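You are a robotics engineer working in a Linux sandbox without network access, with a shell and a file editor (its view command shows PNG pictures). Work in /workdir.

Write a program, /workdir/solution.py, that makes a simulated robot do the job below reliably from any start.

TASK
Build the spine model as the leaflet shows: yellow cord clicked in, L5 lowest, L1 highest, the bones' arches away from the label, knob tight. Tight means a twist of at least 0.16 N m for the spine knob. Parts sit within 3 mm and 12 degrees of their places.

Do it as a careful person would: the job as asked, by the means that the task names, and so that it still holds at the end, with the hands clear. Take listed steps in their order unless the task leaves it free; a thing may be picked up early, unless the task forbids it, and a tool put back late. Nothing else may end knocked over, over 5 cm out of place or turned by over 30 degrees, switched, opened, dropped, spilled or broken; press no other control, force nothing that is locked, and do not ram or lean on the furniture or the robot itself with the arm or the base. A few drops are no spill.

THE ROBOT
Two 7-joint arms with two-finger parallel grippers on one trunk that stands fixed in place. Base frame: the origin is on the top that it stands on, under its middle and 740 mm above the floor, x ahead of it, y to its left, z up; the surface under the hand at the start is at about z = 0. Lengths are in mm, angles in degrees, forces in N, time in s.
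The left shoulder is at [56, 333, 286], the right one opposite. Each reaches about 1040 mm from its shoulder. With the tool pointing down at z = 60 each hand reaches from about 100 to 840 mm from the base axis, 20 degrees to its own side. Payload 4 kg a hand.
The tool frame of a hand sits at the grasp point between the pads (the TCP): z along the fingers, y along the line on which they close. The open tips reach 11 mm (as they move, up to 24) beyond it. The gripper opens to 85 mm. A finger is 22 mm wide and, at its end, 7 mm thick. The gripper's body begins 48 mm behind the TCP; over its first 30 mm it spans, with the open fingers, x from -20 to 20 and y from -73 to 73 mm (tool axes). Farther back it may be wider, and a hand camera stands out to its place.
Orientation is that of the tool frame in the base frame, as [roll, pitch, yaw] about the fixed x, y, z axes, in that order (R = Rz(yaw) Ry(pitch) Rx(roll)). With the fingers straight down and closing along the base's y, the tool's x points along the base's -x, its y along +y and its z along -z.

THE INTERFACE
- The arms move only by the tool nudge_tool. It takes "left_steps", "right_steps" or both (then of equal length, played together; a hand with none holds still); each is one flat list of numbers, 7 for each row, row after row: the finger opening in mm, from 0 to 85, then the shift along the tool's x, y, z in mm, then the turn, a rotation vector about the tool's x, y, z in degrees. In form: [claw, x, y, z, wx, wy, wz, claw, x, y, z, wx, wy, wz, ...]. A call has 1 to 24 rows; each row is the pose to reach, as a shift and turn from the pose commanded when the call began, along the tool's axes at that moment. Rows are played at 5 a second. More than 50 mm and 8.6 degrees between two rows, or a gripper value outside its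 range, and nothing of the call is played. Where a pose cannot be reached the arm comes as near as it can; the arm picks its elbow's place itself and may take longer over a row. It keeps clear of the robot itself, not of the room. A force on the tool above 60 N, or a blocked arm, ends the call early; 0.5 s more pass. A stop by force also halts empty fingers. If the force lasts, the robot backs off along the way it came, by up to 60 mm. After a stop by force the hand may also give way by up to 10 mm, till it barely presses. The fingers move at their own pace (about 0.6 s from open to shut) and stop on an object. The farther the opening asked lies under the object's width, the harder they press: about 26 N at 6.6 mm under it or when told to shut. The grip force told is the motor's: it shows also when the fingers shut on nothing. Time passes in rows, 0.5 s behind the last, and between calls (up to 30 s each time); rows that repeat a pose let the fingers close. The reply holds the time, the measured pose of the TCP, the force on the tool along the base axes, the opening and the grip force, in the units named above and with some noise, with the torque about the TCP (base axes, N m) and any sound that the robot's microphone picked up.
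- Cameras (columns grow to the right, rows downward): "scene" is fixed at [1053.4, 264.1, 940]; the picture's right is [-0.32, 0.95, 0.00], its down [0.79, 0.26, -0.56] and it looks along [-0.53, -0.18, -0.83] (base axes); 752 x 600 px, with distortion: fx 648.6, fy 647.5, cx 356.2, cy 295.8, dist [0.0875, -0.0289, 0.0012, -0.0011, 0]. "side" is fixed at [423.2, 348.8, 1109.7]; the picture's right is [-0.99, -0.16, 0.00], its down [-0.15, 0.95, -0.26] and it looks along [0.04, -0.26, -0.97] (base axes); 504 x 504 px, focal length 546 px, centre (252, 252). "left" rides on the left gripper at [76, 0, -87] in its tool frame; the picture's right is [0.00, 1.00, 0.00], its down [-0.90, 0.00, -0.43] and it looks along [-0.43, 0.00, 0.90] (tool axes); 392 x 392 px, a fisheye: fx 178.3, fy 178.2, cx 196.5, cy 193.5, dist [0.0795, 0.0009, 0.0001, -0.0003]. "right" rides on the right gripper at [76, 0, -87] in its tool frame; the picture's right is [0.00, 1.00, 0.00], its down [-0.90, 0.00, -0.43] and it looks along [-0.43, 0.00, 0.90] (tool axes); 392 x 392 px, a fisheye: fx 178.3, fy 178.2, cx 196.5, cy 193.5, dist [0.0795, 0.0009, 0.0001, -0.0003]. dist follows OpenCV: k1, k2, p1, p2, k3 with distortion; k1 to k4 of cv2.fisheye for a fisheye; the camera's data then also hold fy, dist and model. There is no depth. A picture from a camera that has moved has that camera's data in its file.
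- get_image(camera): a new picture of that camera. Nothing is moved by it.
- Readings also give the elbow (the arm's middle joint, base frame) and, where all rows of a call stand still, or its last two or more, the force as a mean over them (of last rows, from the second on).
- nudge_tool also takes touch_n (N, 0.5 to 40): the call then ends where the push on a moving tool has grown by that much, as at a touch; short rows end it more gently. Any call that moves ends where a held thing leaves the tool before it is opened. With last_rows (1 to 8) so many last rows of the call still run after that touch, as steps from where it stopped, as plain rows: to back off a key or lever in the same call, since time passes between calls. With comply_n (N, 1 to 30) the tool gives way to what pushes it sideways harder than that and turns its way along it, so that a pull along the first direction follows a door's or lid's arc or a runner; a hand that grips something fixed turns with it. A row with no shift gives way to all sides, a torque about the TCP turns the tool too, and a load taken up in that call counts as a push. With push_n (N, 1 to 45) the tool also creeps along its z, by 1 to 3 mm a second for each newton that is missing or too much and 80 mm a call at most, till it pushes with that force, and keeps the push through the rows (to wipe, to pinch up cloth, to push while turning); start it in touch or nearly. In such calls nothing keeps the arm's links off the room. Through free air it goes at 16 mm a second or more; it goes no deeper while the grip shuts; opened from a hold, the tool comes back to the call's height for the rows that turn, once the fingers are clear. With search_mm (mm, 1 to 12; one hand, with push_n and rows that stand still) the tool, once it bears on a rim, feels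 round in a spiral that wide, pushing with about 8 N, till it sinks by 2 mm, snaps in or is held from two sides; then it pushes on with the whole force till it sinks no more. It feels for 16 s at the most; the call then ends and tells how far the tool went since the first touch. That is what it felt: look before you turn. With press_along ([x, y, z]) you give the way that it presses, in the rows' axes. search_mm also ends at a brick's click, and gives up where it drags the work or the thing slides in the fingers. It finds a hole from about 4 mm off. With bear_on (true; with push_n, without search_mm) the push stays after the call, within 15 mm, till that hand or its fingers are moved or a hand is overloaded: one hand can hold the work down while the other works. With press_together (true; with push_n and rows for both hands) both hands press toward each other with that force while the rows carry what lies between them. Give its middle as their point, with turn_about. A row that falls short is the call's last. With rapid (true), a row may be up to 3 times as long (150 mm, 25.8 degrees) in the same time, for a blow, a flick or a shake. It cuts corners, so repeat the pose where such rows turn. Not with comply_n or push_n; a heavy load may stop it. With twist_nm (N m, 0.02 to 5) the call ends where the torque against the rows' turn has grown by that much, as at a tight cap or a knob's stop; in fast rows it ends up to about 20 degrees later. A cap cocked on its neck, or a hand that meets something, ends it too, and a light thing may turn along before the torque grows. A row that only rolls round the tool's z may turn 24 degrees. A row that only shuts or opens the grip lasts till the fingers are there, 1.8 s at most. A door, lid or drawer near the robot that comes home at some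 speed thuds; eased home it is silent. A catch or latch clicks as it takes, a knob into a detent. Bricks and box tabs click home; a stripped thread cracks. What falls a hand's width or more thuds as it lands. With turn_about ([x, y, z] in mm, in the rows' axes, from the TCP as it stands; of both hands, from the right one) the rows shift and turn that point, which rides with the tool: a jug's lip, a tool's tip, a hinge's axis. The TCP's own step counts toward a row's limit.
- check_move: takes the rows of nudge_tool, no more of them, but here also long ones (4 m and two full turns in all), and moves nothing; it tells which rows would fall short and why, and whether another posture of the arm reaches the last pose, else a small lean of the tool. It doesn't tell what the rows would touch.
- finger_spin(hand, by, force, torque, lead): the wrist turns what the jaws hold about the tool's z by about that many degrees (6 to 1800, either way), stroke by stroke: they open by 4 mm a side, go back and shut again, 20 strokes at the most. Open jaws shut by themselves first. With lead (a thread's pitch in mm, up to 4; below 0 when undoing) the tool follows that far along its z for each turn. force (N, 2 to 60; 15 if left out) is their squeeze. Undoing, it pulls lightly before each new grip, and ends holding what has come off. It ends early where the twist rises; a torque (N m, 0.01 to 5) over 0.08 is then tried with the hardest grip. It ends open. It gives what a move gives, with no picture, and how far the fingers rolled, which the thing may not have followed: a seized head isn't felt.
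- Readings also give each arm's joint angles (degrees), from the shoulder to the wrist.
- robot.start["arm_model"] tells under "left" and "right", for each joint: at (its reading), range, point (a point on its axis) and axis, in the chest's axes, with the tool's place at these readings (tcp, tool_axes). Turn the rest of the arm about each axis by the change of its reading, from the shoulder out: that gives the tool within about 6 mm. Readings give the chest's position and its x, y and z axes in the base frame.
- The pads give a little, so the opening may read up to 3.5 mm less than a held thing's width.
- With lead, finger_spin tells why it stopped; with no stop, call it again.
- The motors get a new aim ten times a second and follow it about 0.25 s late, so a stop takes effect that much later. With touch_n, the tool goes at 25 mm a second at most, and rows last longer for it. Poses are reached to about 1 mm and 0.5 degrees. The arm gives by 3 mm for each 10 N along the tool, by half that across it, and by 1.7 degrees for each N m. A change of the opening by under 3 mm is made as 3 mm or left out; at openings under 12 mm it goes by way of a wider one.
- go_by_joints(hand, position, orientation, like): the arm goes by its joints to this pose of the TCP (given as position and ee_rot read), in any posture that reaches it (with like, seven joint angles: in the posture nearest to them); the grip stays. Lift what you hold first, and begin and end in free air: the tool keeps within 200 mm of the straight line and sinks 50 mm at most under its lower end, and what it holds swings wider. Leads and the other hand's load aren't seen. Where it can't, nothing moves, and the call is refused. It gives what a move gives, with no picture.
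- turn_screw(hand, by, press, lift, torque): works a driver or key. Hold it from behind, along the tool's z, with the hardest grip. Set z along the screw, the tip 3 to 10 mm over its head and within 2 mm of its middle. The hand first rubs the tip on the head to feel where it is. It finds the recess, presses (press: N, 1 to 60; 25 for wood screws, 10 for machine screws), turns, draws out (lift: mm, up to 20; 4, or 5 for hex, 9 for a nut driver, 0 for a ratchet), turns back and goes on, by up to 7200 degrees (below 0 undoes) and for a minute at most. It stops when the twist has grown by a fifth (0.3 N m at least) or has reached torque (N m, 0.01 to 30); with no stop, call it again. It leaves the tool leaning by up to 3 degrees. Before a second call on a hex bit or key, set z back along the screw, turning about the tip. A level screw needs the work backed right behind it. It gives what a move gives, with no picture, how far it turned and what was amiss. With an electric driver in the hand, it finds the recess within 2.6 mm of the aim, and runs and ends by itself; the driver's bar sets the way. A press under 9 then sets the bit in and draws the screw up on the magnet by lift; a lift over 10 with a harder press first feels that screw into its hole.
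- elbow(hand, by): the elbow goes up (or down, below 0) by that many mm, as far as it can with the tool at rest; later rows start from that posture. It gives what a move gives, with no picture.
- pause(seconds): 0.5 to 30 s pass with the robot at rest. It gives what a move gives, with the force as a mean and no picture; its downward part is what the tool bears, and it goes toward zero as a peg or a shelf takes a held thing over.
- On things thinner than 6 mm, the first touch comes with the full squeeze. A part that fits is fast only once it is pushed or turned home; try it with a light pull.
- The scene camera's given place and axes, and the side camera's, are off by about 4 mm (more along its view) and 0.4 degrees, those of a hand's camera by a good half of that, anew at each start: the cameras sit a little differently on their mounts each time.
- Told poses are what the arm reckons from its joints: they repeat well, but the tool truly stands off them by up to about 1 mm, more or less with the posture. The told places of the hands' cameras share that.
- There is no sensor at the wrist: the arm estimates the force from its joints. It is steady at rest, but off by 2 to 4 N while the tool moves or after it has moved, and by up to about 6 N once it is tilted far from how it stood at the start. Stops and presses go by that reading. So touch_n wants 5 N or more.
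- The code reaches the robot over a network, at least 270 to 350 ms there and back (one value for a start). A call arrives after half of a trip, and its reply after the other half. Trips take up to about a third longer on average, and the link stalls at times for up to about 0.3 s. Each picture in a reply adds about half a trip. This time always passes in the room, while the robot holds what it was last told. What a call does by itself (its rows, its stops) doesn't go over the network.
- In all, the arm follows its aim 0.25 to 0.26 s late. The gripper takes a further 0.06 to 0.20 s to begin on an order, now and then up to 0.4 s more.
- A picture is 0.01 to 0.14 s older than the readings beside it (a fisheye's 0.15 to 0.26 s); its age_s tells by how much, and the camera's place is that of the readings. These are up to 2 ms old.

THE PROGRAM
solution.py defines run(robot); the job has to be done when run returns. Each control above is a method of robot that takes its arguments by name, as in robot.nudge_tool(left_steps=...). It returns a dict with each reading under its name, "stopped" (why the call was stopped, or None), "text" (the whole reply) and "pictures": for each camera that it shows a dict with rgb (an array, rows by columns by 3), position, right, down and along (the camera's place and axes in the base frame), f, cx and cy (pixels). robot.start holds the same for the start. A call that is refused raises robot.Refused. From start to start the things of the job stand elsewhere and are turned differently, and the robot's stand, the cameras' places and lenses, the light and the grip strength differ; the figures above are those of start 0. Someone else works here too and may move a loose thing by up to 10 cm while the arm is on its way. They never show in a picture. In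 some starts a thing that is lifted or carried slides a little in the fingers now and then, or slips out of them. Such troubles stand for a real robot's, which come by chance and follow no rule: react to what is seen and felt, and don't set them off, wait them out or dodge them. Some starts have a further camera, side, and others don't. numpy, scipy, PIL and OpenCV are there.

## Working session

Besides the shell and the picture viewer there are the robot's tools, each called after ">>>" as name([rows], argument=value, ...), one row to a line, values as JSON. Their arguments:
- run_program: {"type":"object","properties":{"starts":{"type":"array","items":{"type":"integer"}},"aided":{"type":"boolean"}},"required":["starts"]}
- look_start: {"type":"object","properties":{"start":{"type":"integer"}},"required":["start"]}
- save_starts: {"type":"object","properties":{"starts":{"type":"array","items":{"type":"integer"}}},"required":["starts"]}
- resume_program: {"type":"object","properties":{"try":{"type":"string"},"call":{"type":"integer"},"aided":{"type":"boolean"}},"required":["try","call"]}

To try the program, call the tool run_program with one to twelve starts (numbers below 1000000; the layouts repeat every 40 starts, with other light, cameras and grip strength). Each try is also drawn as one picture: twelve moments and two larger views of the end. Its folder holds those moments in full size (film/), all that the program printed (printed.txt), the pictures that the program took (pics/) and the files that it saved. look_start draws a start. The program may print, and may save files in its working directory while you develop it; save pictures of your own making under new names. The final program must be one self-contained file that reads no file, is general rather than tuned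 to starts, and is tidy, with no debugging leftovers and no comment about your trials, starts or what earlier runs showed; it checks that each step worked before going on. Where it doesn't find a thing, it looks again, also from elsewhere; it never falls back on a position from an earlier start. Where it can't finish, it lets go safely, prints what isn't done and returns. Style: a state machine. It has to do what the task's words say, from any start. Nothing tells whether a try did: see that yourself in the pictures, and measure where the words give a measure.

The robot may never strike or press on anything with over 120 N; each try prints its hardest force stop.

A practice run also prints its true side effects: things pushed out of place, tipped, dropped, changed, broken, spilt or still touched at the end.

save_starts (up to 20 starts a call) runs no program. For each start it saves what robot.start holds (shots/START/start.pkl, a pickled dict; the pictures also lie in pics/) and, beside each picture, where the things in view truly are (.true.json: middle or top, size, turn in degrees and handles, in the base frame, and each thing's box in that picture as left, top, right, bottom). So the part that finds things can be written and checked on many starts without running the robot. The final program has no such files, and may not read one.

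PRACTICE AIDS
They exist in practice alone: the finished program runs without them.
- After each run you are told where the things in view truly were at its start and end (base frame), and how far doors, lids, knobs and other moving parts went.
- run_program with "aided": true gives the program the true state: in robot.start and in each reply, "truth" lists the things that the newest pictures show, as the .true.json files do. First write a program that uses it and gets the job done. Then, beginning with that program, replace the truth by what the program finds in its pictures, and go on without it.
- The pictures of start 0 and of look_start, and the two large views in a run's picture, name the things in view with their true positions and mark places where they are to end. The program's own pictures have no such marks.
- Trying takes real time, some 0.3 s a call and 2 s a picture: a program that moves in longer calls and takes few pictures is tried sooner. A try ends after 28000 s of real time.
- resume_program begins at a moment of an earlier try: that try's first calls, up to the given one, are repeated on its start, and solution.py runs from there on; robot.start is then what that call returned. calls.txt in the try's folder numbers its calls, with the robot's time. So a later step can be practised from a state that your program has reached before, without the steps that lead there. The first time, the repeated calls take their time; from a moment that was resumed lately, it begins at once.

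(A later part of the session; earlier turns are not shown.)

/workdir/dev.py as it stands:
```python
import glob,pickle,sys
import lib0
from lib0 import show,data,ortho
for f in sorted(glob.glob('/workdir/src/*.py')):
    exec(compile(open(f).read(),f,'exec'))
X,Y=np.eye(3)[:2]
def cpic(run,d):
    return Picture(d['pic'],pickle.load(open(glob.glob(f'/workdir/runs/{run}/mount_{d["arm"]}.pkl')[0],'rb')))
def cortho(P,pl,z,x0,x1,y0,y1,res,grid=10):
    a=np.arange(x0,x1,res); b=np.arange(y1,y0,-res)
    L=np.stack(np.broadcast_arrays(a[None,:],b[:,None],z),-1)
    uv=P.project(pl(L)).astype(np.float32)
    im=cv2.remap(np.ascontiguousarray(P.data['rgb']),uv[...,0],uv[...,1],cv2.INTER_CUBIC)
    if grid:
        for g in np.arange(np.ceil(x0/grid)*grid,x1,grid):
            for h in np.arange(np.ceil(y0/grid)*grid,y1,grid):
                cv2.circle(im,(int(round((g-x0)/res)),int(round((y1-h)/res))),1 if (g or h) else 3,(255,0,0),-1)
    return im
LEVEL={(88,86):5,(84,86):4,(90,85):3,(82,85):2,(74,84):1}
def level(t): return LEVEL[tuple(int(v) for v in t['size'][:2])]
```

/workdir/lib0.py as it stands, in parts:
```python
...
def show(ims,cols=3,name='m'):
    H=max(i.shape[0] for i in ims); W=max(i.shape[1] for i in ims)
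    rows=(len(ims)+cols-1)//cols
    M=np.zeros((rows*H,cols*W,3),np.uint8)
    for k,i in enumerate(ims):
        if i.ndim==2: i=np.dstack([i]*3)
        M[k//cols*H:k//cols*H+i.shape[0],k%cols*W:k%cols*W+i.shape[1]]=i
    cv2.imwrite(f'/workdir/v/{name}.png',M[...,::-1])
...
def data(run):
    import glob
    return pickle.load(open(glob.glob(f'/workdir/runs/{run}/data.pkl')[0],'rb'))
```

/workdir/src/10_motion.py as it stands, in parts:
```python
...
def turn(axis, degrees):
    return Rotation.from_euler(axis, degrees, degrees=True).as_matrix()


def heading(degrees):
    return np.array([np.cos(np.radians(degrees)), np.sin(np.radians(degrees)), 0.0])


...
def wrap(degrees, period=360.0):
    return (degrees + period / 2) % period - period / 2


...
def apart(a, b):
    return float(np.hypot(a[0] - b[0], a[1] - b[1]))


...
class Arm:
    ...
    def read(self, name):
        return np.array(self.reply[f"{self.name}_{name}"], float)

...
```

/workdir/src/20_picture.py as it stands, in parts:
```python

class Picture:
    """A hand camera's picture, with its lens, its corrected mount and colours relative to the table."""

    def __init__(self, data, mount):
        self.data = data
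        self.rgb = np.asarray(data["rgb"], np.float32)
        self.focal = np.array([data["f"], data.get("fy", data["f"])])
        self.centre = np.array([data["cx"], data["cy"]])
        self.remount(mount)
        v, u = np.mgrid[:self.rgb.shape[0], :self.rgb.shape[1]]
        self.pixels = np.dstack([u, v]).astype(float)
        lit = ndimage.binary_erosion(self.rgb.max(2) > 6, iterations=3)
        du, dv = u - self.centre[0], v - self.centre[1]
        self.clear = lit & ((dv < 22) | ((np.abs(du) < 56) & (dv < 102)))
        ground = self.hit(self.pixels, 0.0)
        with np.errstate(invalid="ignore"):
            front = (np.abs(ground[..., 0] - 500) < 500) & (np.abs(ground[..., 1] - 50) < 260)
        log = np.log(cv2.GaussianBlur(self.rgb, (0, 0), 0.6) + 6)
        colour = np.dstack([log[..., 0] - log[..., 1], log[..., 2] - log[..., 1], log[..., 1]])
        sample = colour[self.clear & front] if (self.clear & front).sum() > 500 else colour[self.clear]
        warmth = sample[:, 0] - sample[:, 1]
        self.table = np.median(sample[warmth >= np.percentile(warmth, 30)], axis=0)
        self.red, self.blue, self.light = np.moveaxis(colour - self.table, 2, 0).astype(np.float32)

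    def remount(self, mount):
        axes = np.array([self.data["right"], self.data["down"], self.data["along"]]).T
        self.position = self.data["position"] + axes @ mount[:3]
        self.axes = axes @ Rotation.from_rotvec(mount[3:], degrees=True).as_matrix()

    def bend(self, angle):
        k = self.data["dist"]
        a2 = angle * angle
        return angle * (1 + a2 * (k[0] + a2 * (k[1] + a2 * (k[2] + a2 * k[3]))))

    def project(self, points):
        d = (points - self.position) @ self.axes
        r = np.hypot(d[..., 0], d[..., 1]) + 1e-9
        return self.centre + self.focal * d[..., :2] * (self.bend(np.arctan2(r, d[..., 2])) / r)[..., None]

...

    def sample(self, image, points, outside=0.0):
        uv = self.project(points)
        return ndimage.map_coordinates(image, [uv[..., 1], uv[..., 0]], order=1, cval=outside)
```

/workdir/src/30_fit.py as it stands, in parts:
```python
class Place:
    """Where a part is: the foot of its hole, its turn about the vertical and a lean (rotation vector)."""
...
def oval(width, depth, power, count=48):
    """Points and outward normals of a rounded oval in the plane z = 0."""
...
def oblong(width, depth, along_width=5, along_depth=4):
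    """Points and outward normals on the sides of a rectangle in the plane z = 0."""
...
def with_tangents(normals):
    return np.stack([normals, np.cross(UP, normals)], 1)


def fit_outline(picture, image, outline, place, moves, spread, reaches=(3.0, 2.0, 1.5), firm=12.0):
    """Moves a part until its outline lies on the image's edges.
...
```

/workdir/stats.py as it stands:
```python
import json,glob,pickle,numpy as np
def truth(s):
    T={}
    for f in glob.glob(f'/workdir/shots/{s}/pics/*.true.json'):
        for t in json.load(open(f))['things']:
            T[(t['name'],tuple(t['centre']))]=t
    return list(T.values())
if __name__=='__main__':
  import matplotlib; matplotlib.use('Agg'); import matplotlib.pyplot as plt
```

>>> resume_program(try="014_start0", call=22, aided=true)

```text
start 0: the program ran to its end; ended at 278 s after 13 calls; force stops 0; side effects: none; picture: runs/015_start0/film.png
truly, at the start (base frame, mm): spine stand middle [375.0, 121.0, 121.0], turned -82.0 degrees; sacrum middle [240.0, 53.0, 18.0], turned -172.0 degrees; spinal disc middle [69.0, 83.0, 5.0], turned -74.0 degrees; vertebra middle [744.0, 7.0, 15.0], turned -169.0 degrees; spinal disc middle [98.0, -134.0, 5.0], turned -164.0 degrees; vertebra middle [582.0, -87.0, 15.0], turned 155.0 degrees; spinal disc middle [153.0, 187.0, 5.0], turned 62.0 degrees; vertebra middle [584.0, 65.0, 15.0], turned 180.0 degrees; spinal disc middle [445.0, -80.0, 5.0], turned 148.0 degrees; vertebra middle [633.0, 202.0, 15.0], turned -12.0 degrees; spinal disc middle [347.0, -183.0, 5.0], turned -108.0 degrees; vertebra middle [871.0, -19.0, 15.0], turned -45.0 degrees; spinal disc middle [341.0, 9.0, 5.0], turned -4.0 degrees; yellow nerve cord middle [209.0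, -122.0, 96.0], turned -87.0 degrees; spine knob middle [277.0, -28.0, 8.0], turned 160.0 degrees; leaflet middle [657.0, -276.0, 133.0], turned 176.0 degrees
truly, at the end (base frame, mm): spine stand middle [374.0, 124.0, 121.0], turned -153.0 degrees; sacrum middle [240.0, 53.0, 18.0], turned -172.0 degrees; spinal disc middle [69.0, 83.0, 5.0], turned -74.0 degrees; vertebra middle [744.0, 7.0, 15.0], turned -169.0 degrees; spinal disc middle [98.0, -134.0, 5.0], turned -164.0 degrees; vertebra middle [582.0, -87.0, 15.0], turned 155.0 degrees; spinal disc middle [153.0, 187.0, 5.0], turned 62.0 degrees; vertebra middle [584.0, 65.0, 15.0], turned 180.0 degrees; spinal disc middle [445.0, -80.0, 5.0], turned 148.0 degrees; vertebra middle [633.0, 202.0, 15.0], turned -12.0 degrees; spinal disc middle [347.0, -183.0, 5.0], turned -108.0 degrees; vertebra middle [871.0, -19.0, 15.0], turned -45.0 degrees; spinal disc middle [341.0, 9.0, 5.0], turned -4.0 degrees; yellow nerve cord middle [209.0, -122.0, 96.0], turned -87.0 degrees; spine knob middle [374.0, 124.0, 238.0], turned 120.0 degrees; muscle stimulator middle [245.0, -790.0, 37.0], turned 0.0 degrees
    [('spine stand', [374.0, 121.0, 121.0], -82.0), ('spine knob', [374.0, 121.0, 238.0], -162.0)]
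0.2 ['fingers rolled: 2.0', 'strokes: 2', 'stopped: the twist at the wrist rose to the torque asked for'] [-0.13, -0.29, -0.01]
    [('spine stand', [374.0, 121.0, 121.0], -82.0), ('spine knob', [374.0, 121.0, 238.0], -166.0)]
0.25 ['fingers rolled: 2.0', 'strokes: 2', 'stopped: the twist at the wrist rose to the torque asked for'] [-0.27, -0.37, 0.01]
    [('spine stand', [374.0, 121.0, 121.0], -82.0), ('spine knob', [374.0, 121.0, 238.0], -168.0)]
0.3 ['fingers rolled: 2.0', 'strokes: 2', 'stopped: the twist at the wrist rose to the torque asked for'] [-0.07, -0.2, 0.09]
    [('spine stand', [374.0, 121.0, 121.0], -87.0), ('spine knob', [374.0, 121.0, 238.0], -173.0)]
0.35 ['fingers rolled: 2.0', 'strokes: 2', 'stopped: the twist at the wrist rose to the torque asked for'] [0.0, -0.31, 0.09]
    [('spine stand', [374.0, 122.0, 121.0], -91.0), ('spine knob', [374.0, 122.0, 238.0], -178.0)]
0.45 ['fingers rolled: 40.0', 'strokes: 1'] [-0.22, 0.0, 0.23]
    [('spine stand', [374.0, 123.0, 121.0], -128.0), ('spine knob', [374.0, 123.0, 238.0], 145.0)]
0.6 ['fingers rolled: 40.0', 'strokes: 1'] [-0.01, -0.03, 0.06]
    [('spine stand', [374.0, 124.0, 121.0], -153.0), ('spine knob', [374.0, 124.0, 238.0], 120.0)]
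dict_keys(['stopped', 'text', 'time', 'left_position', 'left_ee_rot', 'left_force', 'left_mean force', 'left_ft_torque', 'left_gripper_width', 'left_grip_force', 'left_joint angles', 'left_elbow', 'right_position', 'right_ee_rot', 'right_force', 'right_mean force', 'right_ft_torque', 'right_gripper_width', 'right_grip_force', 'right_joint angles', 'right_elbow', 'chest position', 'chest axes', 'fingers rolled', 'strokes', 'truth', 'pictures'])
```

```bash
cd /workdir
cat > /tmp/a.py <<'E'
from dev import *
D=data('014_start0')
ims=[cv2.resize(d['pic']['rgb'][116:316,96:296],None,fx=2,fy=2,interpolation=cv2.INTER_CUBIC) for d in D if d['tag'] in('knob_pre','knob_h','knob_side','knob_on')]
for s in (0,3,6,10,100012,2007):
    for d in data(f'010_start{s}'):
        if d['tag']!='rod': continue
        P=cpic(f'010_start{s}',d); t=[t for t in d['truth'] if t['name']=='spine stand'][0]
        u,v=P.project(at(t['centre'],200)).astype(int)
        ims.append(cv2.resize(np.pad(d['pic']['rgb'],((100,100),(100,100),(0,0)))[v+20:v+180,u+20:u+180],None,fx=2.5,fy=2.5,interpolation=cv2.INTER_CUBIC))
show(ims[:12],4)
E
python - < /tmp/a.py
```

```text
(no output)
```

View /workdir/v/m.png

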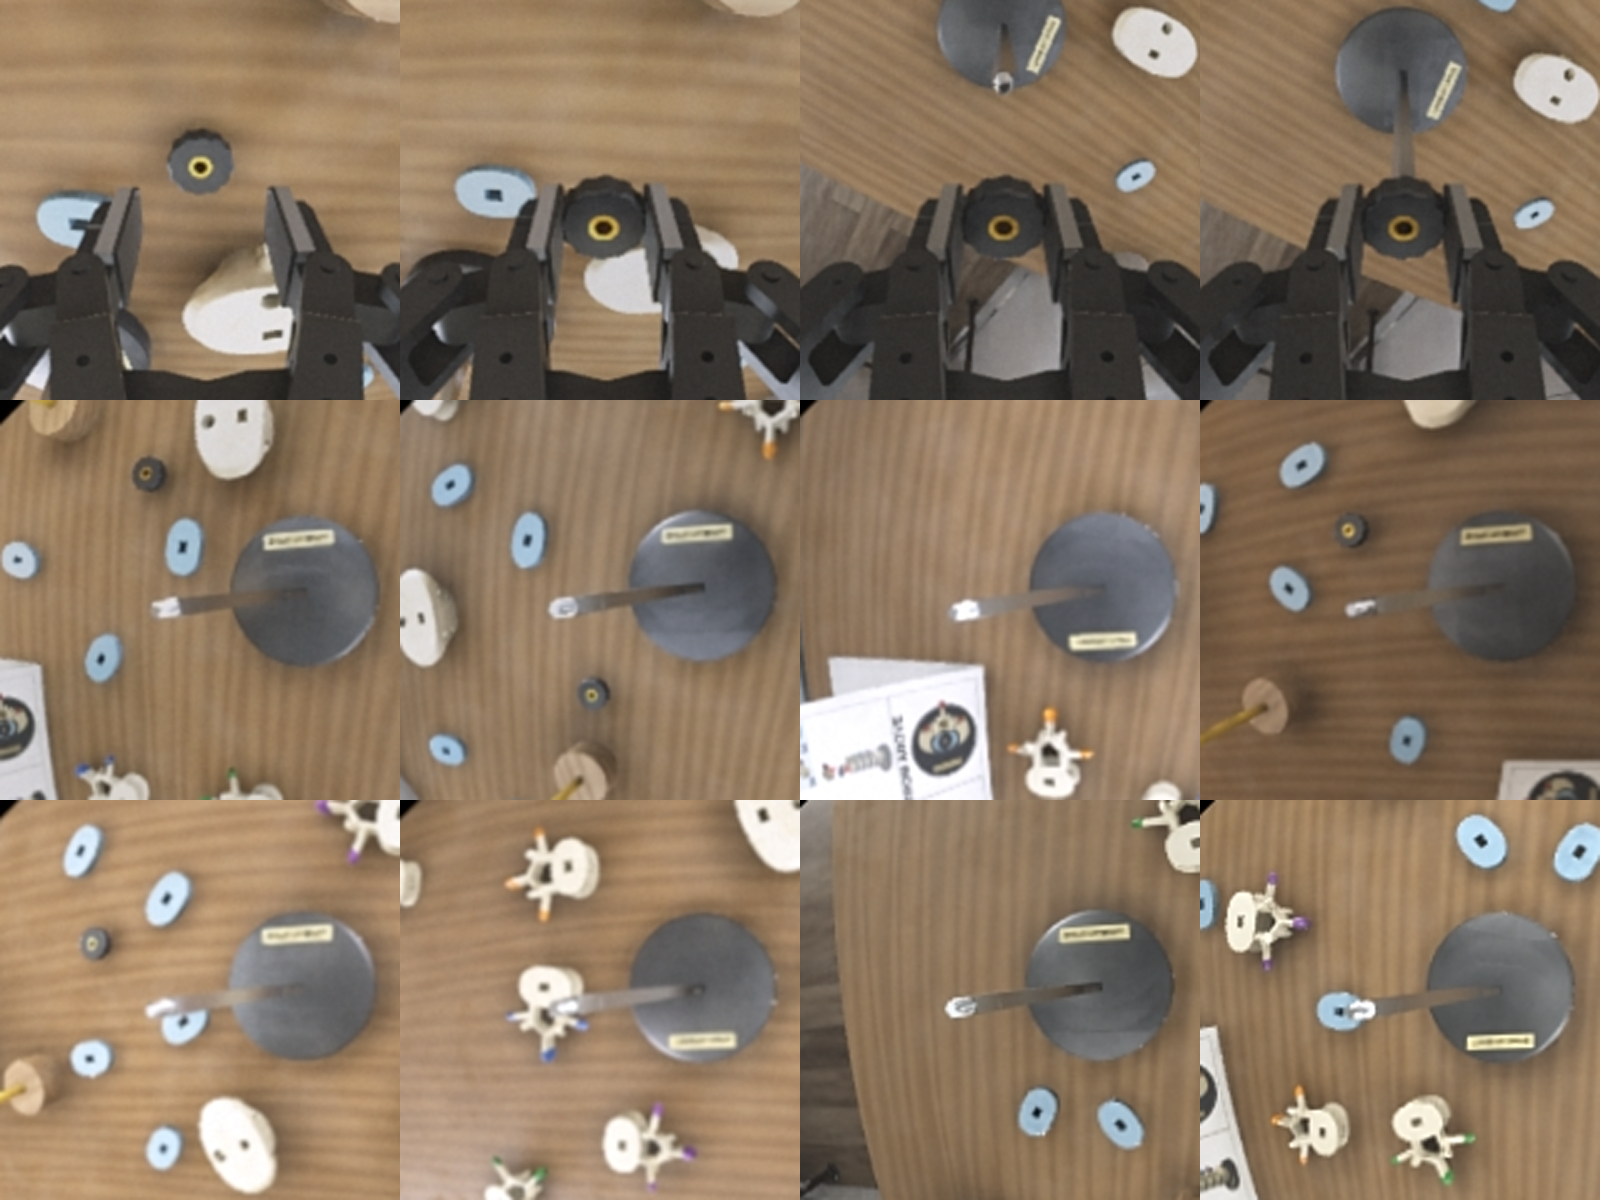

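```bash
cd /workdir; cat > /tmp/a.py <<'E'
from dev import *
def base(eye,dia=124):
    rim,out=oval(dia,dia,2,72)
    near=((eye-rim)*out).sum(1)>0
    rim[:,2]=np.where(near,0,20)
    return rim,with_tangents(out)
ims=[];ims2=[]
for s in (0,3,6,10,100012,2007):
    for d in data(f'010_start{s}'):
        if d['tag']!='rod': continue
        P=cpic(f'010_start{s}',d); t=[t for t in d['truth'] if t['name']=='spine stand'][0]
        pl=Place(at(t['centre'],0),t['yaw'])
        o=[]
        for im in (60*(P.blue-P.red),P.rgb[...,2]-P.rgb[...,0],-P.rgb[...,0]):
            f,q,x=fit_outline(P,im,base,pl,ON_TABLE[:2],[4,4],firm=5)
            o.append((np.round(x,1).tolist(),round(q,2)))
        print(s,o)
        f,q,x=fit_outline(P,60*(P.blue-P.red),base,pl,ON_TABLE[:2],[4,4],firm=5)
        u,v=P.project(at(f.p,235)).astype(int); K=16
        im=cv2.resize(d['pic']['rgb'][v-9:v+9,u-12:u+12],None,fx=K,fy=K,interpolation=cv2.INTER_CUBIC)
        for z,(pts,_) in ((242,oval(6,6,2)),(226,oval(6,6,2)),(218,oval(10,7,20))):
            uv=(P.project(f(pts+[0,0,z]))-[u-12,v-9]+.5)*K
            cv2.polylines(im,[uv.astype(np.int32)],True,(255,0,0))
        ims.append(im)
        ims2.append(cortho(P,f,20,-70,70,-70,70,140/384)[96:])
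show(ims[:12]+ims2[:4],4)
E
python - < /tmp/a.py
```

```text
0 [([0.4, 2.5], 0.9), ([0.7, 1.6], 0.99), ([0.0, 1.3], 0.67)]
3 [([0.7, 0.6], 0.94), ([0.7, -0.1], 0.99), ([-0.8, -1.2], 0.56)]
3 [([0.6, 2.6], 0.9), ([0.9, 1.7], 0.99), ([0.3, 1.5], 0.62)]
6 [([0.5, 0.3], 0.96), ([0.5, -0.1], 0.97), ([1.6, -0.3], 0.58)]
10 [([-0.6, 0.5], 0.94), ([-0.3, 0.2], 0.99), ([1.0, 0.6], 0.71)]
10 [([0.4, 0.6], 0.96), ([0.3, 0.1], 0.99), ([-0.8, -0.5], 0.72)]
100012 [([0.3, 0.4], 0.93), ([0.2, 0.2], 0.99), ([-1.5, -0.8], 0.6)]
100012 [([0.0, 1.2], 0.86), ([0.1, 0.3], 0.97), ([-0.2, 0.3], 0.64)]
2007 [([0.5, 0.2], 0.97), ([0.5, -0.2], 0.99), ([-0.2, -0.8], 0.64)]
2007 [([-0.4, 0.6], 0.89), ([-0.4, 0.2], 0.99), ([-0.9, -0.4], 0.67)]
```

View /workdir/v/m.png

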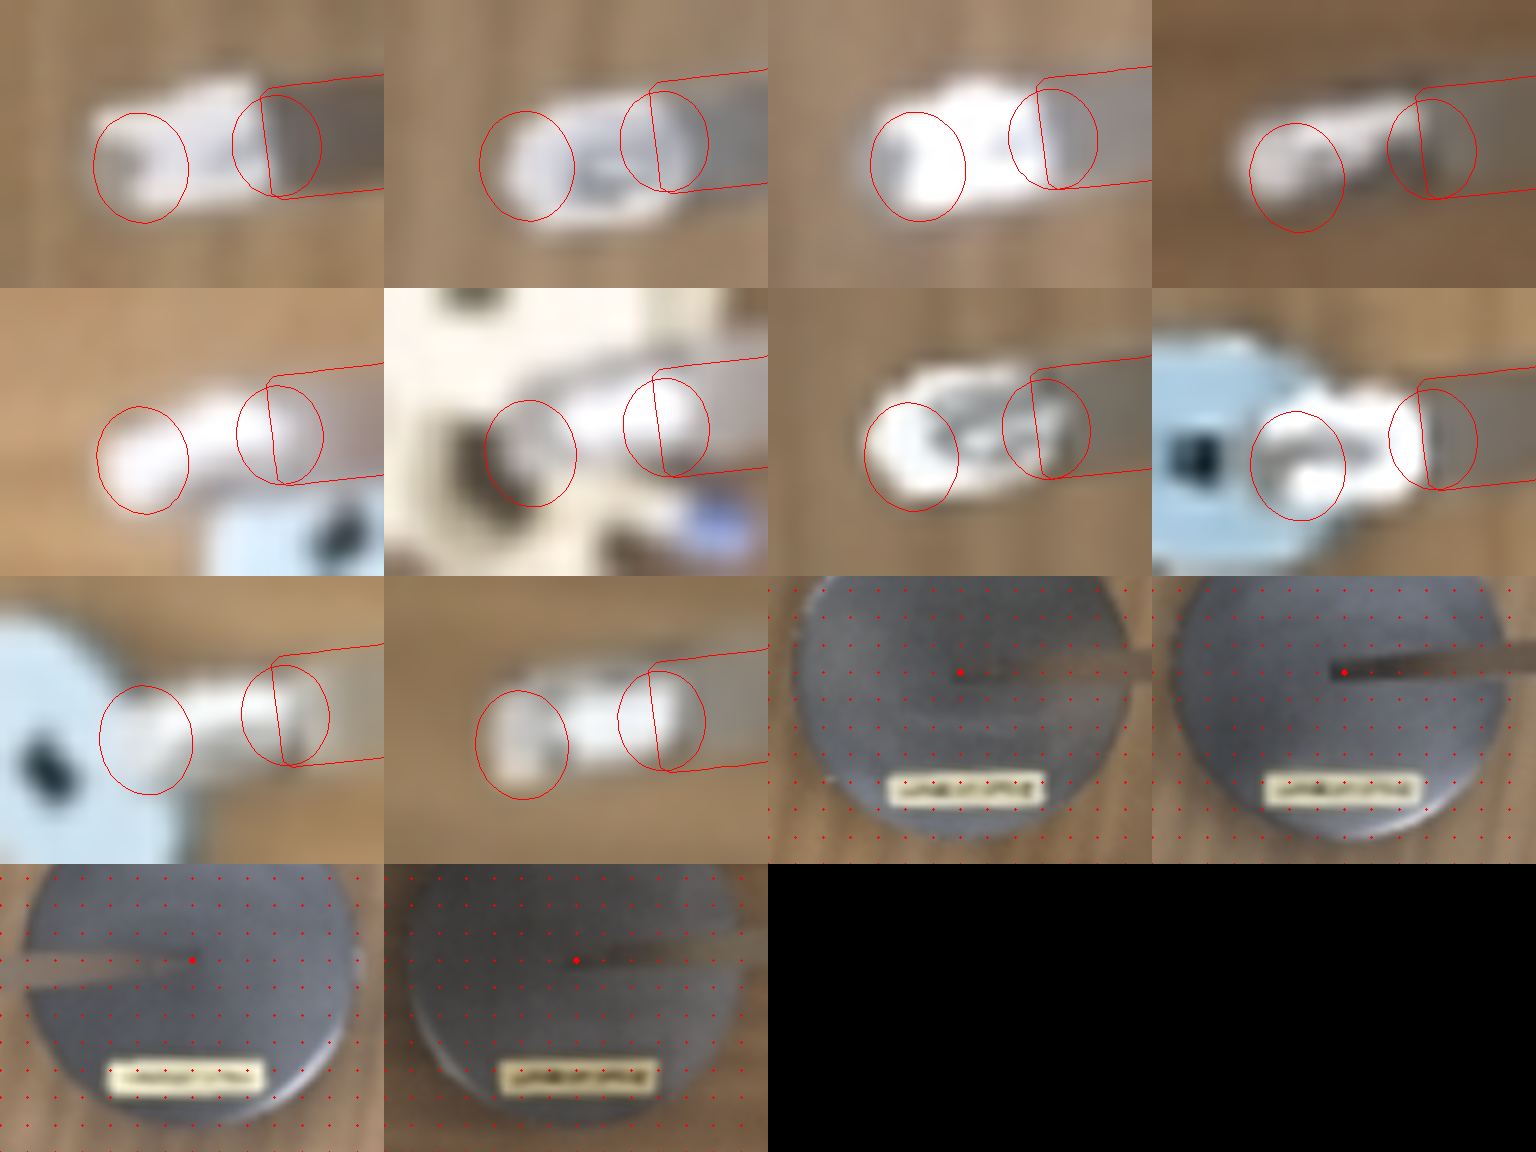

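```bash
cd /workdir; cat > /tmp/a.py <<'E'
from dev import *
ims=[];ks=[]
for s in (0,3,6,10,100012,2007):
    for d in data(f'010_start{s}'):
        if d['tag'] not in('sacrum','spine knob','cal'): continue
        P=cpic(f'010_start{s}',d)
        for t in d['truth']:
            pl=Place(at(t['centre'],0),t['yaw']); e=pl.R.T@(P.position-pl.p)
            u,v=P.project(pl.p)
            if not(40<u<350 and 40<v<210): continue
            if t['name']=='sacrum' and np.linalg.norm(e)<215:
                pl=Place(pl([0,-11,0]),t['yaw'])
                im=cortho(P,pl,36,-55,55,-35,55,0.275); cv2.putText(im,f'{np.round(e)}',(5,20),0,.6,(255,255,0)); ims.append(im)
            if t['name']=='spine knob' and np.linalg.norm(e)<200:
                im=cortho(P,pl,15,-25,25,-20,21,0.125); cv2.putText(im,f'{np.round(e)}',(5,20),0,.6,(255,255,0)); ks.append(im)
print(len(ims),len(ks))
show(ims[:8]+ks[:4],4)
from stats import truth
print([t for t in truth(0) if t['name']=='leaflet'])
E
python - < /tmp/a.py
```

```text
9 5
[{'name': 'leaflet', 'centre': [657.0, -276.0, 133.0], 'size': [420.0, 193.0, 265.0], 'yaw': 176.0, 'tilt': 0, 'foot_top_z': [0.0, 265.0], 'box': [-26, 163, 75, 352]}]
```

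View /workdir/v/m.png

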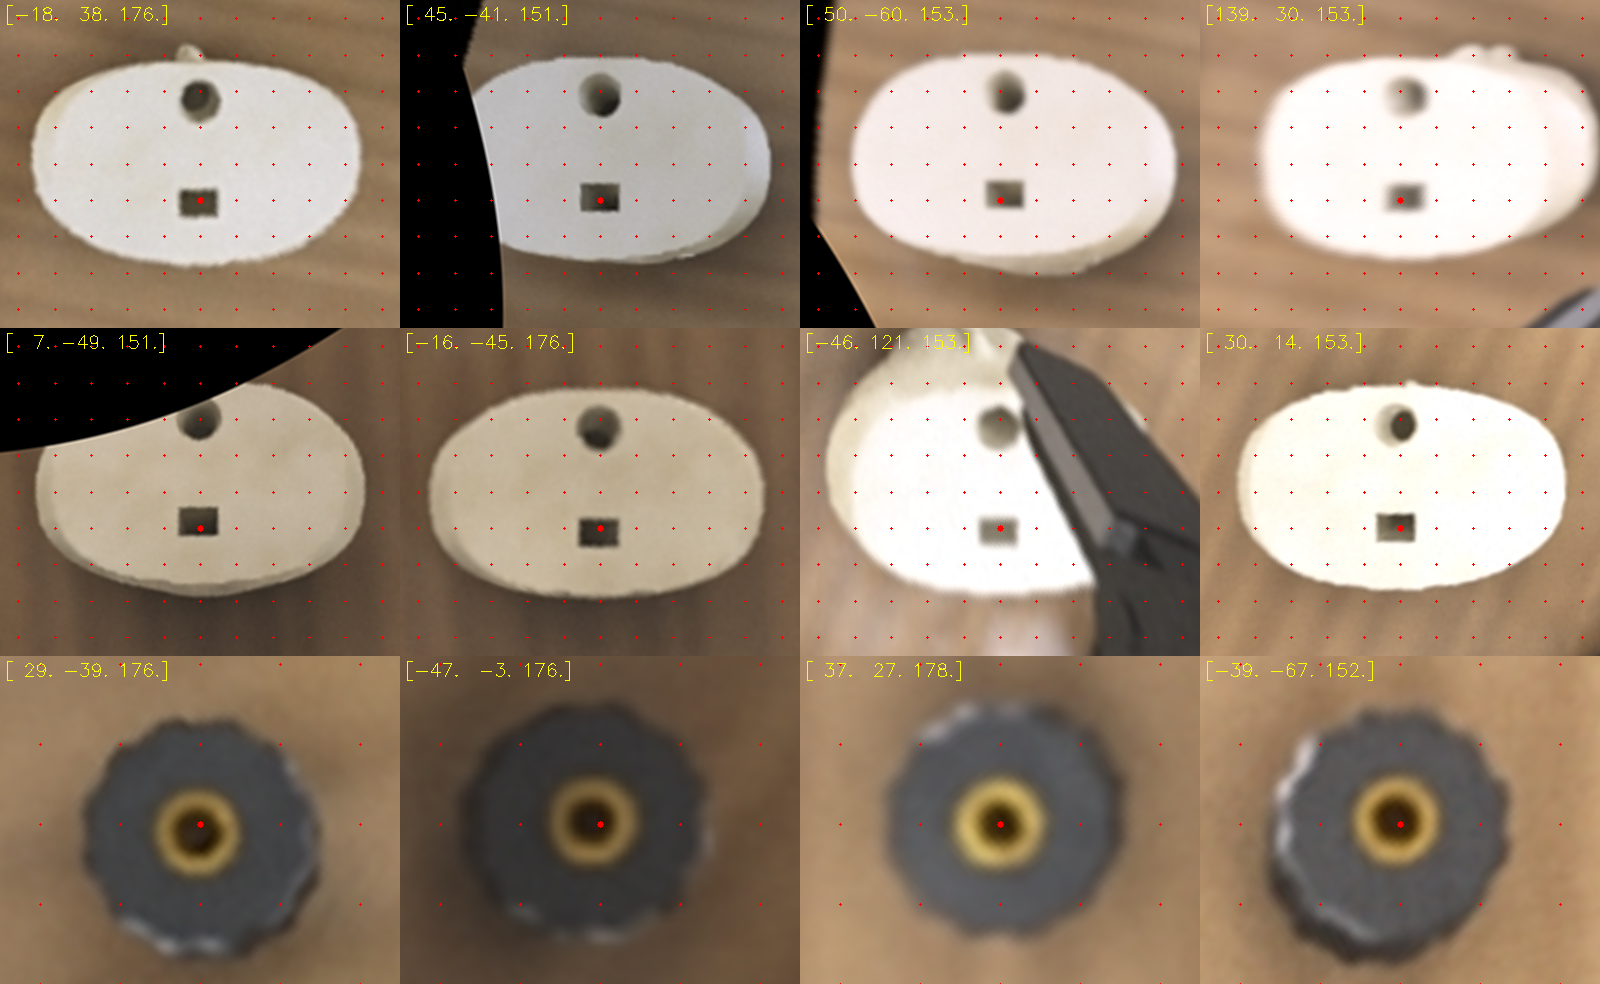

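```bash
cd /workdir; python - <<'E'
import re
s=open('src/20_picture.py').read()
s=s.replace('''        self.red, self.blue, self.light = np.moveaxis(colour - self.table, 2, 0).astype(np.float32)
''','''        self.red, self.blue, self.light = np.moveaxis(colour - self.table, 2, 0).astype(np.float32)
        cool = self.blue - self.red
        self.looks = {
            "wood": ramp(cool, 0.3, 0.15) * ramp(cool, -0.3, -0.18),
            "pale": ramp(cool, 0.12, 0.28) * ramp(self.light, 0.0, 0.2),
            "blue": ramp(cool, 0.4, 0.6) * ramp(self.light, 0.0, 0.2),
            "dark": ramp(cool, 0.15, 0.3) * ramp(self.light, 0.2, 0.0),
            "cream": ramp(cool, 0.45, 0.35) * ramp(self.light, -0.05, 0.2),
            "yellow": ramp(self.blue, -0.12, -0.3),
            "dull": ramp(self.light, 0.3, 0.0),
        }
''')
s=s.replace('''

class Picture:''','''

def ramp(values, none, full):
    return np.clip((values - none) / (full - none), 0, 1)


class Picture:''',1)
s=s.replace('''    def sample(self, image, points, outside=0.0):
        uv = self.project(points)
        return ndimage.map_coordinates(image, [uv[..., 1], uv[..., 0]], order=1, cval=outside)
''','''    def sample(self, image, points):
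        uv = self.project(points)
        return ndimage.map_coordinates(image, [uv[..., 1], uv[..., 0]], order=1)

    def sees(self, points):
        return self.sample(self.clear.astype(np.float32), points) > 0.99

    def steepness(self, point):
        """1 for a point straight under the camera, 0 for one level with it."""
        d = self.position - point
        return float(d[2] / np.linalg.norm(d))
''')
open('src/20_picture.py','w').write(s)
E
cat > src/40_shapes.py <<'E'


def ring(width, depth, z, y=0.0, power=2.4, count=16):
    return oval(width, depth, power, count)[0] + [0, y, z]


def mirrored(*points):
    return np.array([(side * x, y, z) for x, y, z in points for side in (-1, 1)], float)


def silhouette(eye, rings, count=48):
    """The outermost of several level ovals (width, depth, power, y, z), as seen from the eye."""
    ovals = [oval(width, depth, power, count) for width, depth, power, _, _ in rings]
    points = np.array([o[0] + [0, y, z] for o, (*_, y, z) in zip(ovals, rings)])
    flat = eye + (points - eye) * (eye[2] / (eye[2] - points[..., 2]))[..., None]
    outer = np.argmax((flat * ovals[0][1]).sum(-1), axis=0)
    return points[outer, np.arange(count)], np.array([o[1] for o in ovals])[outer, np.arange(count)]


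def far_side(eye, points, normals):
    return ((eye - points) * normals).sum(1) < 0.1 * eye[2]


class Shape:
    """What a kind of thing looks like. Its origin is under its hole; local +y is its back.

    probes: (look, weight, points) that tell it from its surroundings; around: points of the table beside it."""

    name, height, radius, period = "", 0.0, 0.0, 360.0
    middle = np.zeros(3)

    def image(self, picture):
        return picture.rgb[..., 2]

    def hole(self):
        points, normals = oblong(10.6, 7.6)
        return points + self.height * UP, -normals

    def outline(self, eye):
        points, normals = (np.concatenate(side) for side in zip(*self.edges(eye)))
        return points, with_tangents(normals)


class Disc(Shape):
    name, height, radius, period = "disc", 9.0, 25.0, 180.0
    width, depth = 48.8, 32.7
    probes = [("blue", 1.0, ring(35, 21, 9))]
    around = ring(60, 44, 0)
    solid = np.r_[ring(49, 33, 9, count=20), [[0, 0, 9]]]

    def edges(self, eye):
        points, normals = silhouette(eye, [(self.width, self.depth, 2.45, 0, 9)])
        far = far_side(eye, points, normals)
        return [(points[far], normals[far]), self.hole()]


class Vertebra(Shape):
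    name, height, radius = "vertebra", 24.0, 48.0
    middle = np.array([0.0, 25.0, 0.0])
    around = np.r_[ring(68, 48, 0)[7:].copy(), ring(68, 48, 0)[:1],
                   mirrored((35, 15, 0), (33, 44, 0), (22, 56, 0), (14, 66, 0))]

    def __init__(self, level):
        self.level = level
        self.width, self.depth = 41.1 + 2.9 * level, 31.0 + level
        self.span = (37.0, 41.0, 45.0, 42.0, 44.0)[level - 1]
        self.tips = np.r_[mirrored((self.span - 5, 30, 20)), [[0, 63, 14]]]
        arch = np.r_[mirrored((13, 22, 20), (13, 30, 20), (7, 40, 20), (22, 27, 20), (18, 38, 26)),
                     [[0, 46, 18], [0, 52, 18]]]
        self.probes = [("pale", 1.0, ring(34, 22, 24, count=12)), ("pale", 1.2, arch),
                       ("dull", 0.3, np.array([[0.0, 27.0, 20.0]]))]
        self.solid = np.r_[ring(self.width, self.depth, 24, count=20), arch + 4 * UP, [[0, 0, 24]],
                           mirrored((self.span, 31, 23), (30, 29, 23), (4, 60, 22)), [[0, 68, 20]]]

    def edges(self, eye):
        points, normals = silhouette(eye, [(self.width, self.depth, 2.35, 0, 24)])
        free = far_side(eye, points, normals) & ((points[:, 1] < 0.25 * self.depth) | (np.abs(points[:, 0]) < 7))
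        return [(points[free], normals[free]), self.hole()]


class Sacrum(Shape):
    name, height, radius = "sacrum", 36.0, 45.0
    middle = np.array([0.0, 11.0, 0.0])
    socket = np.array([0.0, 28.0, 36.0])
    probes = [("pale", 1.5, np.r_[ring(72, 46, 36, 11, count=20), mirrored((18, 11, 36))])]
    around = ring(104, 72, 0, 11)
    solid = np.r_[ring(89, 56, 33, 11, count=28), ring(45, 28, 36, 11, count=8)]

    def edges(self, eye):
        points, normals = silhouette(eye, [(80, 55.4, 2.5, 11.2, 36), (89, 55.4, 2.5, 11.2, 30.5)])
        far = far_side(eye, points, normals)
        rim, outward = oval(12, 12, 2, 16)
        return [(points[far], normals[far]), self.hole(), (rim + self.socket, -outward)]


class Knob(Shape):
    name, height, radius, period = "knob", 15.0, 15.0, 0.0
    width = 29.5
    probes = [("dark", 1.0, ring(20, 20, 15, power=2, count=12))]
    around = ring(42, 42, 0, power=2)
    solid = ring(30, 30, 15, power=2, count=12)

    def image(self, picture):
        return picture.rgb[..., 0] + 0.5 * (picture.rgb[..., 1] - picture.rgb[..., 2])

    def edges(self, eye):
        outer, outward = oval(10.8, 10.8, 2, 20)
        inner, inward = oval(6.3, 6.3, 2, 10)
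        return [(outer + 15 * UP, outward), (inner + 15 * UP, -inward)]


class Stand(Shape):
    name, height, radius = "stand", 20.0, 62.0
    label = np.array([0.0, -42.5, 20.0])
    probes = [("dark", 1.0, np.r_[ring(104, 104, 20, power=2)[:10], ring(56, 56, 20, power=2, count=8)]),
              ("cream", 0.5, mirrored((6, -42.5, 20), (14, -42.5, 20), (23, -42.5, 20)))]
    around = ring(142, 142, 0, power=2, count=24)
    solid = np.r_[ring(124, 124, 20, power=2, count=40), ring(90, 90, 20, power=2, count=24),
                  [[0, 0, z] for z in range(26, 243, 8)]]

    def image(self, picture):
        return 2 * (picture.rgb[..., 2] - picture.rgb[..., 0])

    def edges(self, eye):
        return [silhouette(eye, [(124, 124, 2, 0, 20), (124, 124, 2, 0, 0)], 72)]


DISC, SACRUM, KNOB, STAND = Disc(), Sacrum(), Knob(), Stand()
VERTEBRAE = {level: Vertebra(level) for level in range(1, 6)}


def likeness(pictures, shape, spots, yaws):
    """How much each spot and turn looks like the shape, from 0 to 1, over the pictures that show it."""
    turns = np.array([turn("z", yaw) for yaw in yaws])

    def placed(local):
        return spots[:, None, None] + np.einsum("tij,nj->tni", turns, local - shape.middle)

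    total, weights = 0.0, 1e-9
    centre = spots.mean(0)
    for picture in pictures:
        weight = picture.steepness(centre) ** 6 / np.linalg.norm(picture.position - centre) ** 2 * 1e5
        if picture.sees(centre + ring(2 * shape.radius, 2 * shape.radius, shape.height)).mean() < 0.9:
            continue
        inside = sum(share * picture.sample(picture.looks[look], placed(points)).mean(-1)
                     for look, share, points in shape.probes) / sum(probe[1] for probe in shape.probes)
        beside = np.maximum(*(picture.sample(picture.looks["wood"], placed(shape.around + z * UP))
                              for z in (0, shape.height))).mean(-1)
        total, weights = total + weight * inside * beside, weights + weight
    return np.broadcast_to(total / weights, (len(spots), len(yaws)))


def match(pictures, shape, seed, span=16.0):
    """The place near the seed that looks most like the shape, and how much."""
    centre, yaws = at(seed, 0), np.arange(0, max(shape.period, 1), 15.0)
    for step in (span / 3, span / 9):
        grid = np.arange(-3, 3.1) * step
        spots = np.array([centre + [x, y, 0] for x in grid for y in grid])
        scores = likeness(pictures, shape, spots, yaws)
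        top = np.maximum(scores - scores.max() + 0.03, 0)
        best = np.unravel_index(np.argmax(scores), scores.shape)
        turned = wrap(yaws - yaws[best[1]], max(shape.period, 1))
        top = top * (np.abs(turned) < 40)
        centre, yaw = top.sum(1) @ spots / top.sum(), yaws[best[1]] + top.sum(0) @ turned / top.sum()
        yaws = yaw + (np.arange(-12, 12.1, 3) if shape.period else np.zeros(1))
    return Place(centre - turn("z", yaw) @ shape.middle, yaw), float(scores.max())


def spots_like(picture, look, size, z, least):
    """Places on the table where a patch about that large has the look and its surroundings don't."""
    cell = 4.0
    xs, ys = np.arange(-40, 1120, cell), np.arange(-400, 400, cell)
    points = np.stack(np.broadcast_arrays(xs[:, None], ys[None, :], z), -1)
    steep = np.hypot(*(points - picture.position)[..., :2].T).T < 1.25 * (picture.position[2] - z)
    chart = picture.sample(picture.looks[look], points) * picture.sees(points)
    sigma = size / cell / 3.2
    blobs = (ndimage.gaussian_filter(chart, sigma) - ndimage.gaussian_filter(chart, 2.2 * sigma)) * steep
    peaks = (blobs == ndimage.maximum_filter(blobs, int(size / cell))) & (blobs > least)
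    return list(points[peaks])


def find_all(pictures, shape):
    """Every place that may hold the shape, as (likeness, place), the likeliest first."""
    seeds = []
    for picture in pictures:
        for spot in spots_like(picture, shape.probes[0][0], 1.6 * shape.radius, shape.height, 0.12):
            if all(apart(spot, other) > 10 for other in seeds):
                seeds.append(spot)
    found = []
    for place, score in sorted((match(pictures, shape, seed, 8 + shape.radius / 4) for seed in seeds),
                               key=lambda pair: -pair[1]):
        if all(apart(place(shape.middle), other(shape.middle)) > shape.radius for _, other in found):
            found.append((score, place))
    return found
E
cat >> dev.py <<'E'
def tplace(t):
    n=t['name']; pl=Place(at(t['centre'],0),t['yaw'])
    if n=='vertebra': return Place(pl([0,-(t['size'][1]-31-level(t))/2,0]),t['yaw'])
    if n=='sacrum': return Place(pl([0,-11,0]),t['yaw'])
    return pl
E
cat > /tmp/a.py <<'E'
from dev import *
import time
K={'spinal disc':DISC,'vertebra':VERTEBRAE[3],'sacrum':SACRUM,'spine knob':KNOB,'spine stand':STAND}
for s in (0,3,6,10,100012,2007):
    D=[d for d in data(f'010_start{s}') if d['tag']=='survey']
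    Ps=[Picture(d['pic'],np.zeros(6)) for d in D]
    T=list({(t['name'],tuple(t['centre'])):t for d in D for t in d['truth']}.values())
    t0=time.time()
    for n,sh in K.items():
        F=find_all(Ps,sh); good=[];bad=[]
        for sc,pl in F:
            t=min(T,key=lambda t:apart(t['centre'],pl(sh.middle)))
            d=apart(t['centre'],pl(sh.middle))
            if t['name']==n and d<20: good.append(f"{sc:.2f}/{apart(tplace(t).p,pl.p):.0f}/{wrap(pl.yaw-t['yaw'],sh.period or 1):.0f}")
            elif sc>0.25: bad.append(f"{sc:.2f}{t['name'][-4:] if d<50 else np.round(pl.p[:2])}")
        print(s,n[-4:],len(good),good,'|',bad[:5])
    print('t',round(time.time()-t0,1))
E
python - < /tmp/a.py | tr -d "',"
```

```text
0 disc 6 [0.95/4/-2 0.92/4/-1 0.91/4/0 0.90/3/3 0.86/4/4 0.65/5/2] | []
0 ebra 5 [0.99/3/-0 0.99/6/-0 0.98/3/0 0.98/5/0 0.95/5/-1] | [0.75crum 0.60disc 0.59disc 0.54disc 0.50disc]
0 crum 1 [0.99/23/-179] | [0.62ebra 0.61ebra 0.60ebra 0.59ebra 0.59[1071.  166.]]
0 knob 1 [0.87/4/0] | [0.61[134. 382.] 0.54[52. -4.] 0.54[ 96. 299.] 0.48[ 41. -26.] 0.48[677. 386.]]
0 tand 1 [0.96/2/1] | [0.53[-9.  7.] 0.41[642. 400.] 0.38[1111. -198.] 0.37[427. 400.] 0.36[547. 376.]]
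t 9.6
3 disc 6 [0.99/4/-1 0.97/3/1 0.97/3/-0 0.96/2/-0 0.77/3/-6 0.75/4/-6] | []
3 ebra 5 [0.99/5/-0 0.99/3/-1 0.98/2/-1 0.97/3/-1 0.97/3/-1] | [0.82crum 0.62disc 0.60disc 0.57disc 0.54[1009. -237.]]
3 crum 1 [1.00/4/1] | [0.65ebra 0.63ebra 0.60ebra 0.60[1003. -224.] 0.59[1026. -108.]]
3 knob 1 [0.95/3/0] | [0.60[48. -5.] 0.49[ 41. -20.] 0.44[ 379. -108.] 0.43[131. 388.] 0.41[ 332. -125.]]
3 tand 1 [0.97/4/1] | [0.59[-5.  6.] 0.34[631. 404.] 0.34[524. 387.] 0.33[408. 399.]]
t 8.7
6 disc 6 [1.00/3/3 0.99/2/-1 0.99/0/3 0.98/1/0 0.96/1/0 0.94/1/-2] | []
6 ebra 5 [0.89/2/-2 0.84/3/-1 0.82/1/-1 0.82/3/2 0.76/2/0] | [0.75crum 0.61disc 0.58disc 0.58[ 430. -197.] 0.57disc]
6 crum 1 [0.98/0/-2] | [0.61[1068.  220.] 0.56[ 810. -204.] 0.55[810. 395.] 0.54ebra 0.54[ 287. -432.]]
6 knob 1 [0.85/1/0] | [0.54[46.  7.] 0.47[179. 389.] 0.46[198. 389.] 0.46[ 27. -31.] 0.45[134. 381.]]
6 tand 1 [0.96/1/-1] | [0.60[-9.  7.] 0.36[617. 420.] 0.36[420. 399.] 0.35[357. 403.] 0.34[1081. -198.]]
t 8.4
10 disc 6 [1.00/6/-3 0.91/5/0 0.90/4/0 0.85/6/-1 0.84/4/-1 0.84/7/2] | []
10 ebra 5 [1.00/7/-1 0.95/3/1 0.95/5/1 0.95/7/-1 0.92/1/-1] | [0.74crum 0.56[ 508. -220.] 0.56disc 0.55[1057.  160.] 0.55disc]
10 crum 1 [1.00/20/-178] | [0.66ebra 0.61[1072.  160.] 0.60ebra 0.59ebra 0.56[ 285. -422.]]
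10 knob 1 [0.75/5/0] | [0.61[138. 384.] 0.53[53. 14.] 0.47[ 93. 297.] 0.43[ 36. -23.] 0.41[666. 389.]]
10 tand 1 [0.96/5/-1] | [0.54[-9.  6.] 0.41[ 79. -10.] 0.38[1092. -178.] 0.37[654. 402.] 0.34[443. 400.]]
t 9.9
100012 disc 6 [1.00/3/-3 0.99/1/-2 0.99/1/-1 0.97/3/-1 0.97/1/0 0.96/2/1] | []
100012 ebra 5 [0.98/1/-1 0.98/3/0 0.97/1/1 0.97/1/-0 0.96/3/1] | [0.85crum 0.59disc 0.55[ 426. -222.] 0.55disc 0.54disc]
100012 crum 1 [1.00/3/-5] | [0.62ebra 0.60ebra 0.59[1023.  189.] 0.57[ 248. -430.] 0.57[1028. -117.]]
100012 knob 1 [0.43/4/0] | [0.53[119. 380.] 0.52[47.  8.] 0.51[ 44. -16.] 0.50[ 31. -31.] 0.48[429.  66.]]
100012 tand 1 [0.99/4/-3] | [0.61[-13. -12.] 0.37[638. 397.] 0.30[535. 379.] 0.30[459. 391.] 0.26[133. 378.]]
t 8.2
2007 disc 6 [1.00/1/1 1.00/1/-3 0.99/4/1 0.98/3/2 0.97/3/-0 0.96/2/4] | []
2007 ebra 5 [0.99/6/0 0.98/2/-2 0.98/4/-0 0.97/4/-3 0.96/2/0] | [0.79crum 0.57[1100.  170.] 0.56disc 0.54disc 0.54[1103.   29.]]
2007 crum 1 [1.00/4/-2] | [0.66[1114.  165.] 0.64ebra 0.63ebra 0.63[1117.   29.] 0.61[1114. -104.]]
2007 knob 1 [0.83/2/0] | [0.57[153. 384.] 0.53[48.  5.] 0.51[ 88. 297.] 0.51[ 42. -12.] 0.51[41. 24.]]
2007 tand 1 [0.95/3/2] | [0.56[-12.  12.] 0.36[680. 400.] 0.36[455. 400.] 0.33[360. 391.] 0.30[173. 407.]]
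t 9.0
```

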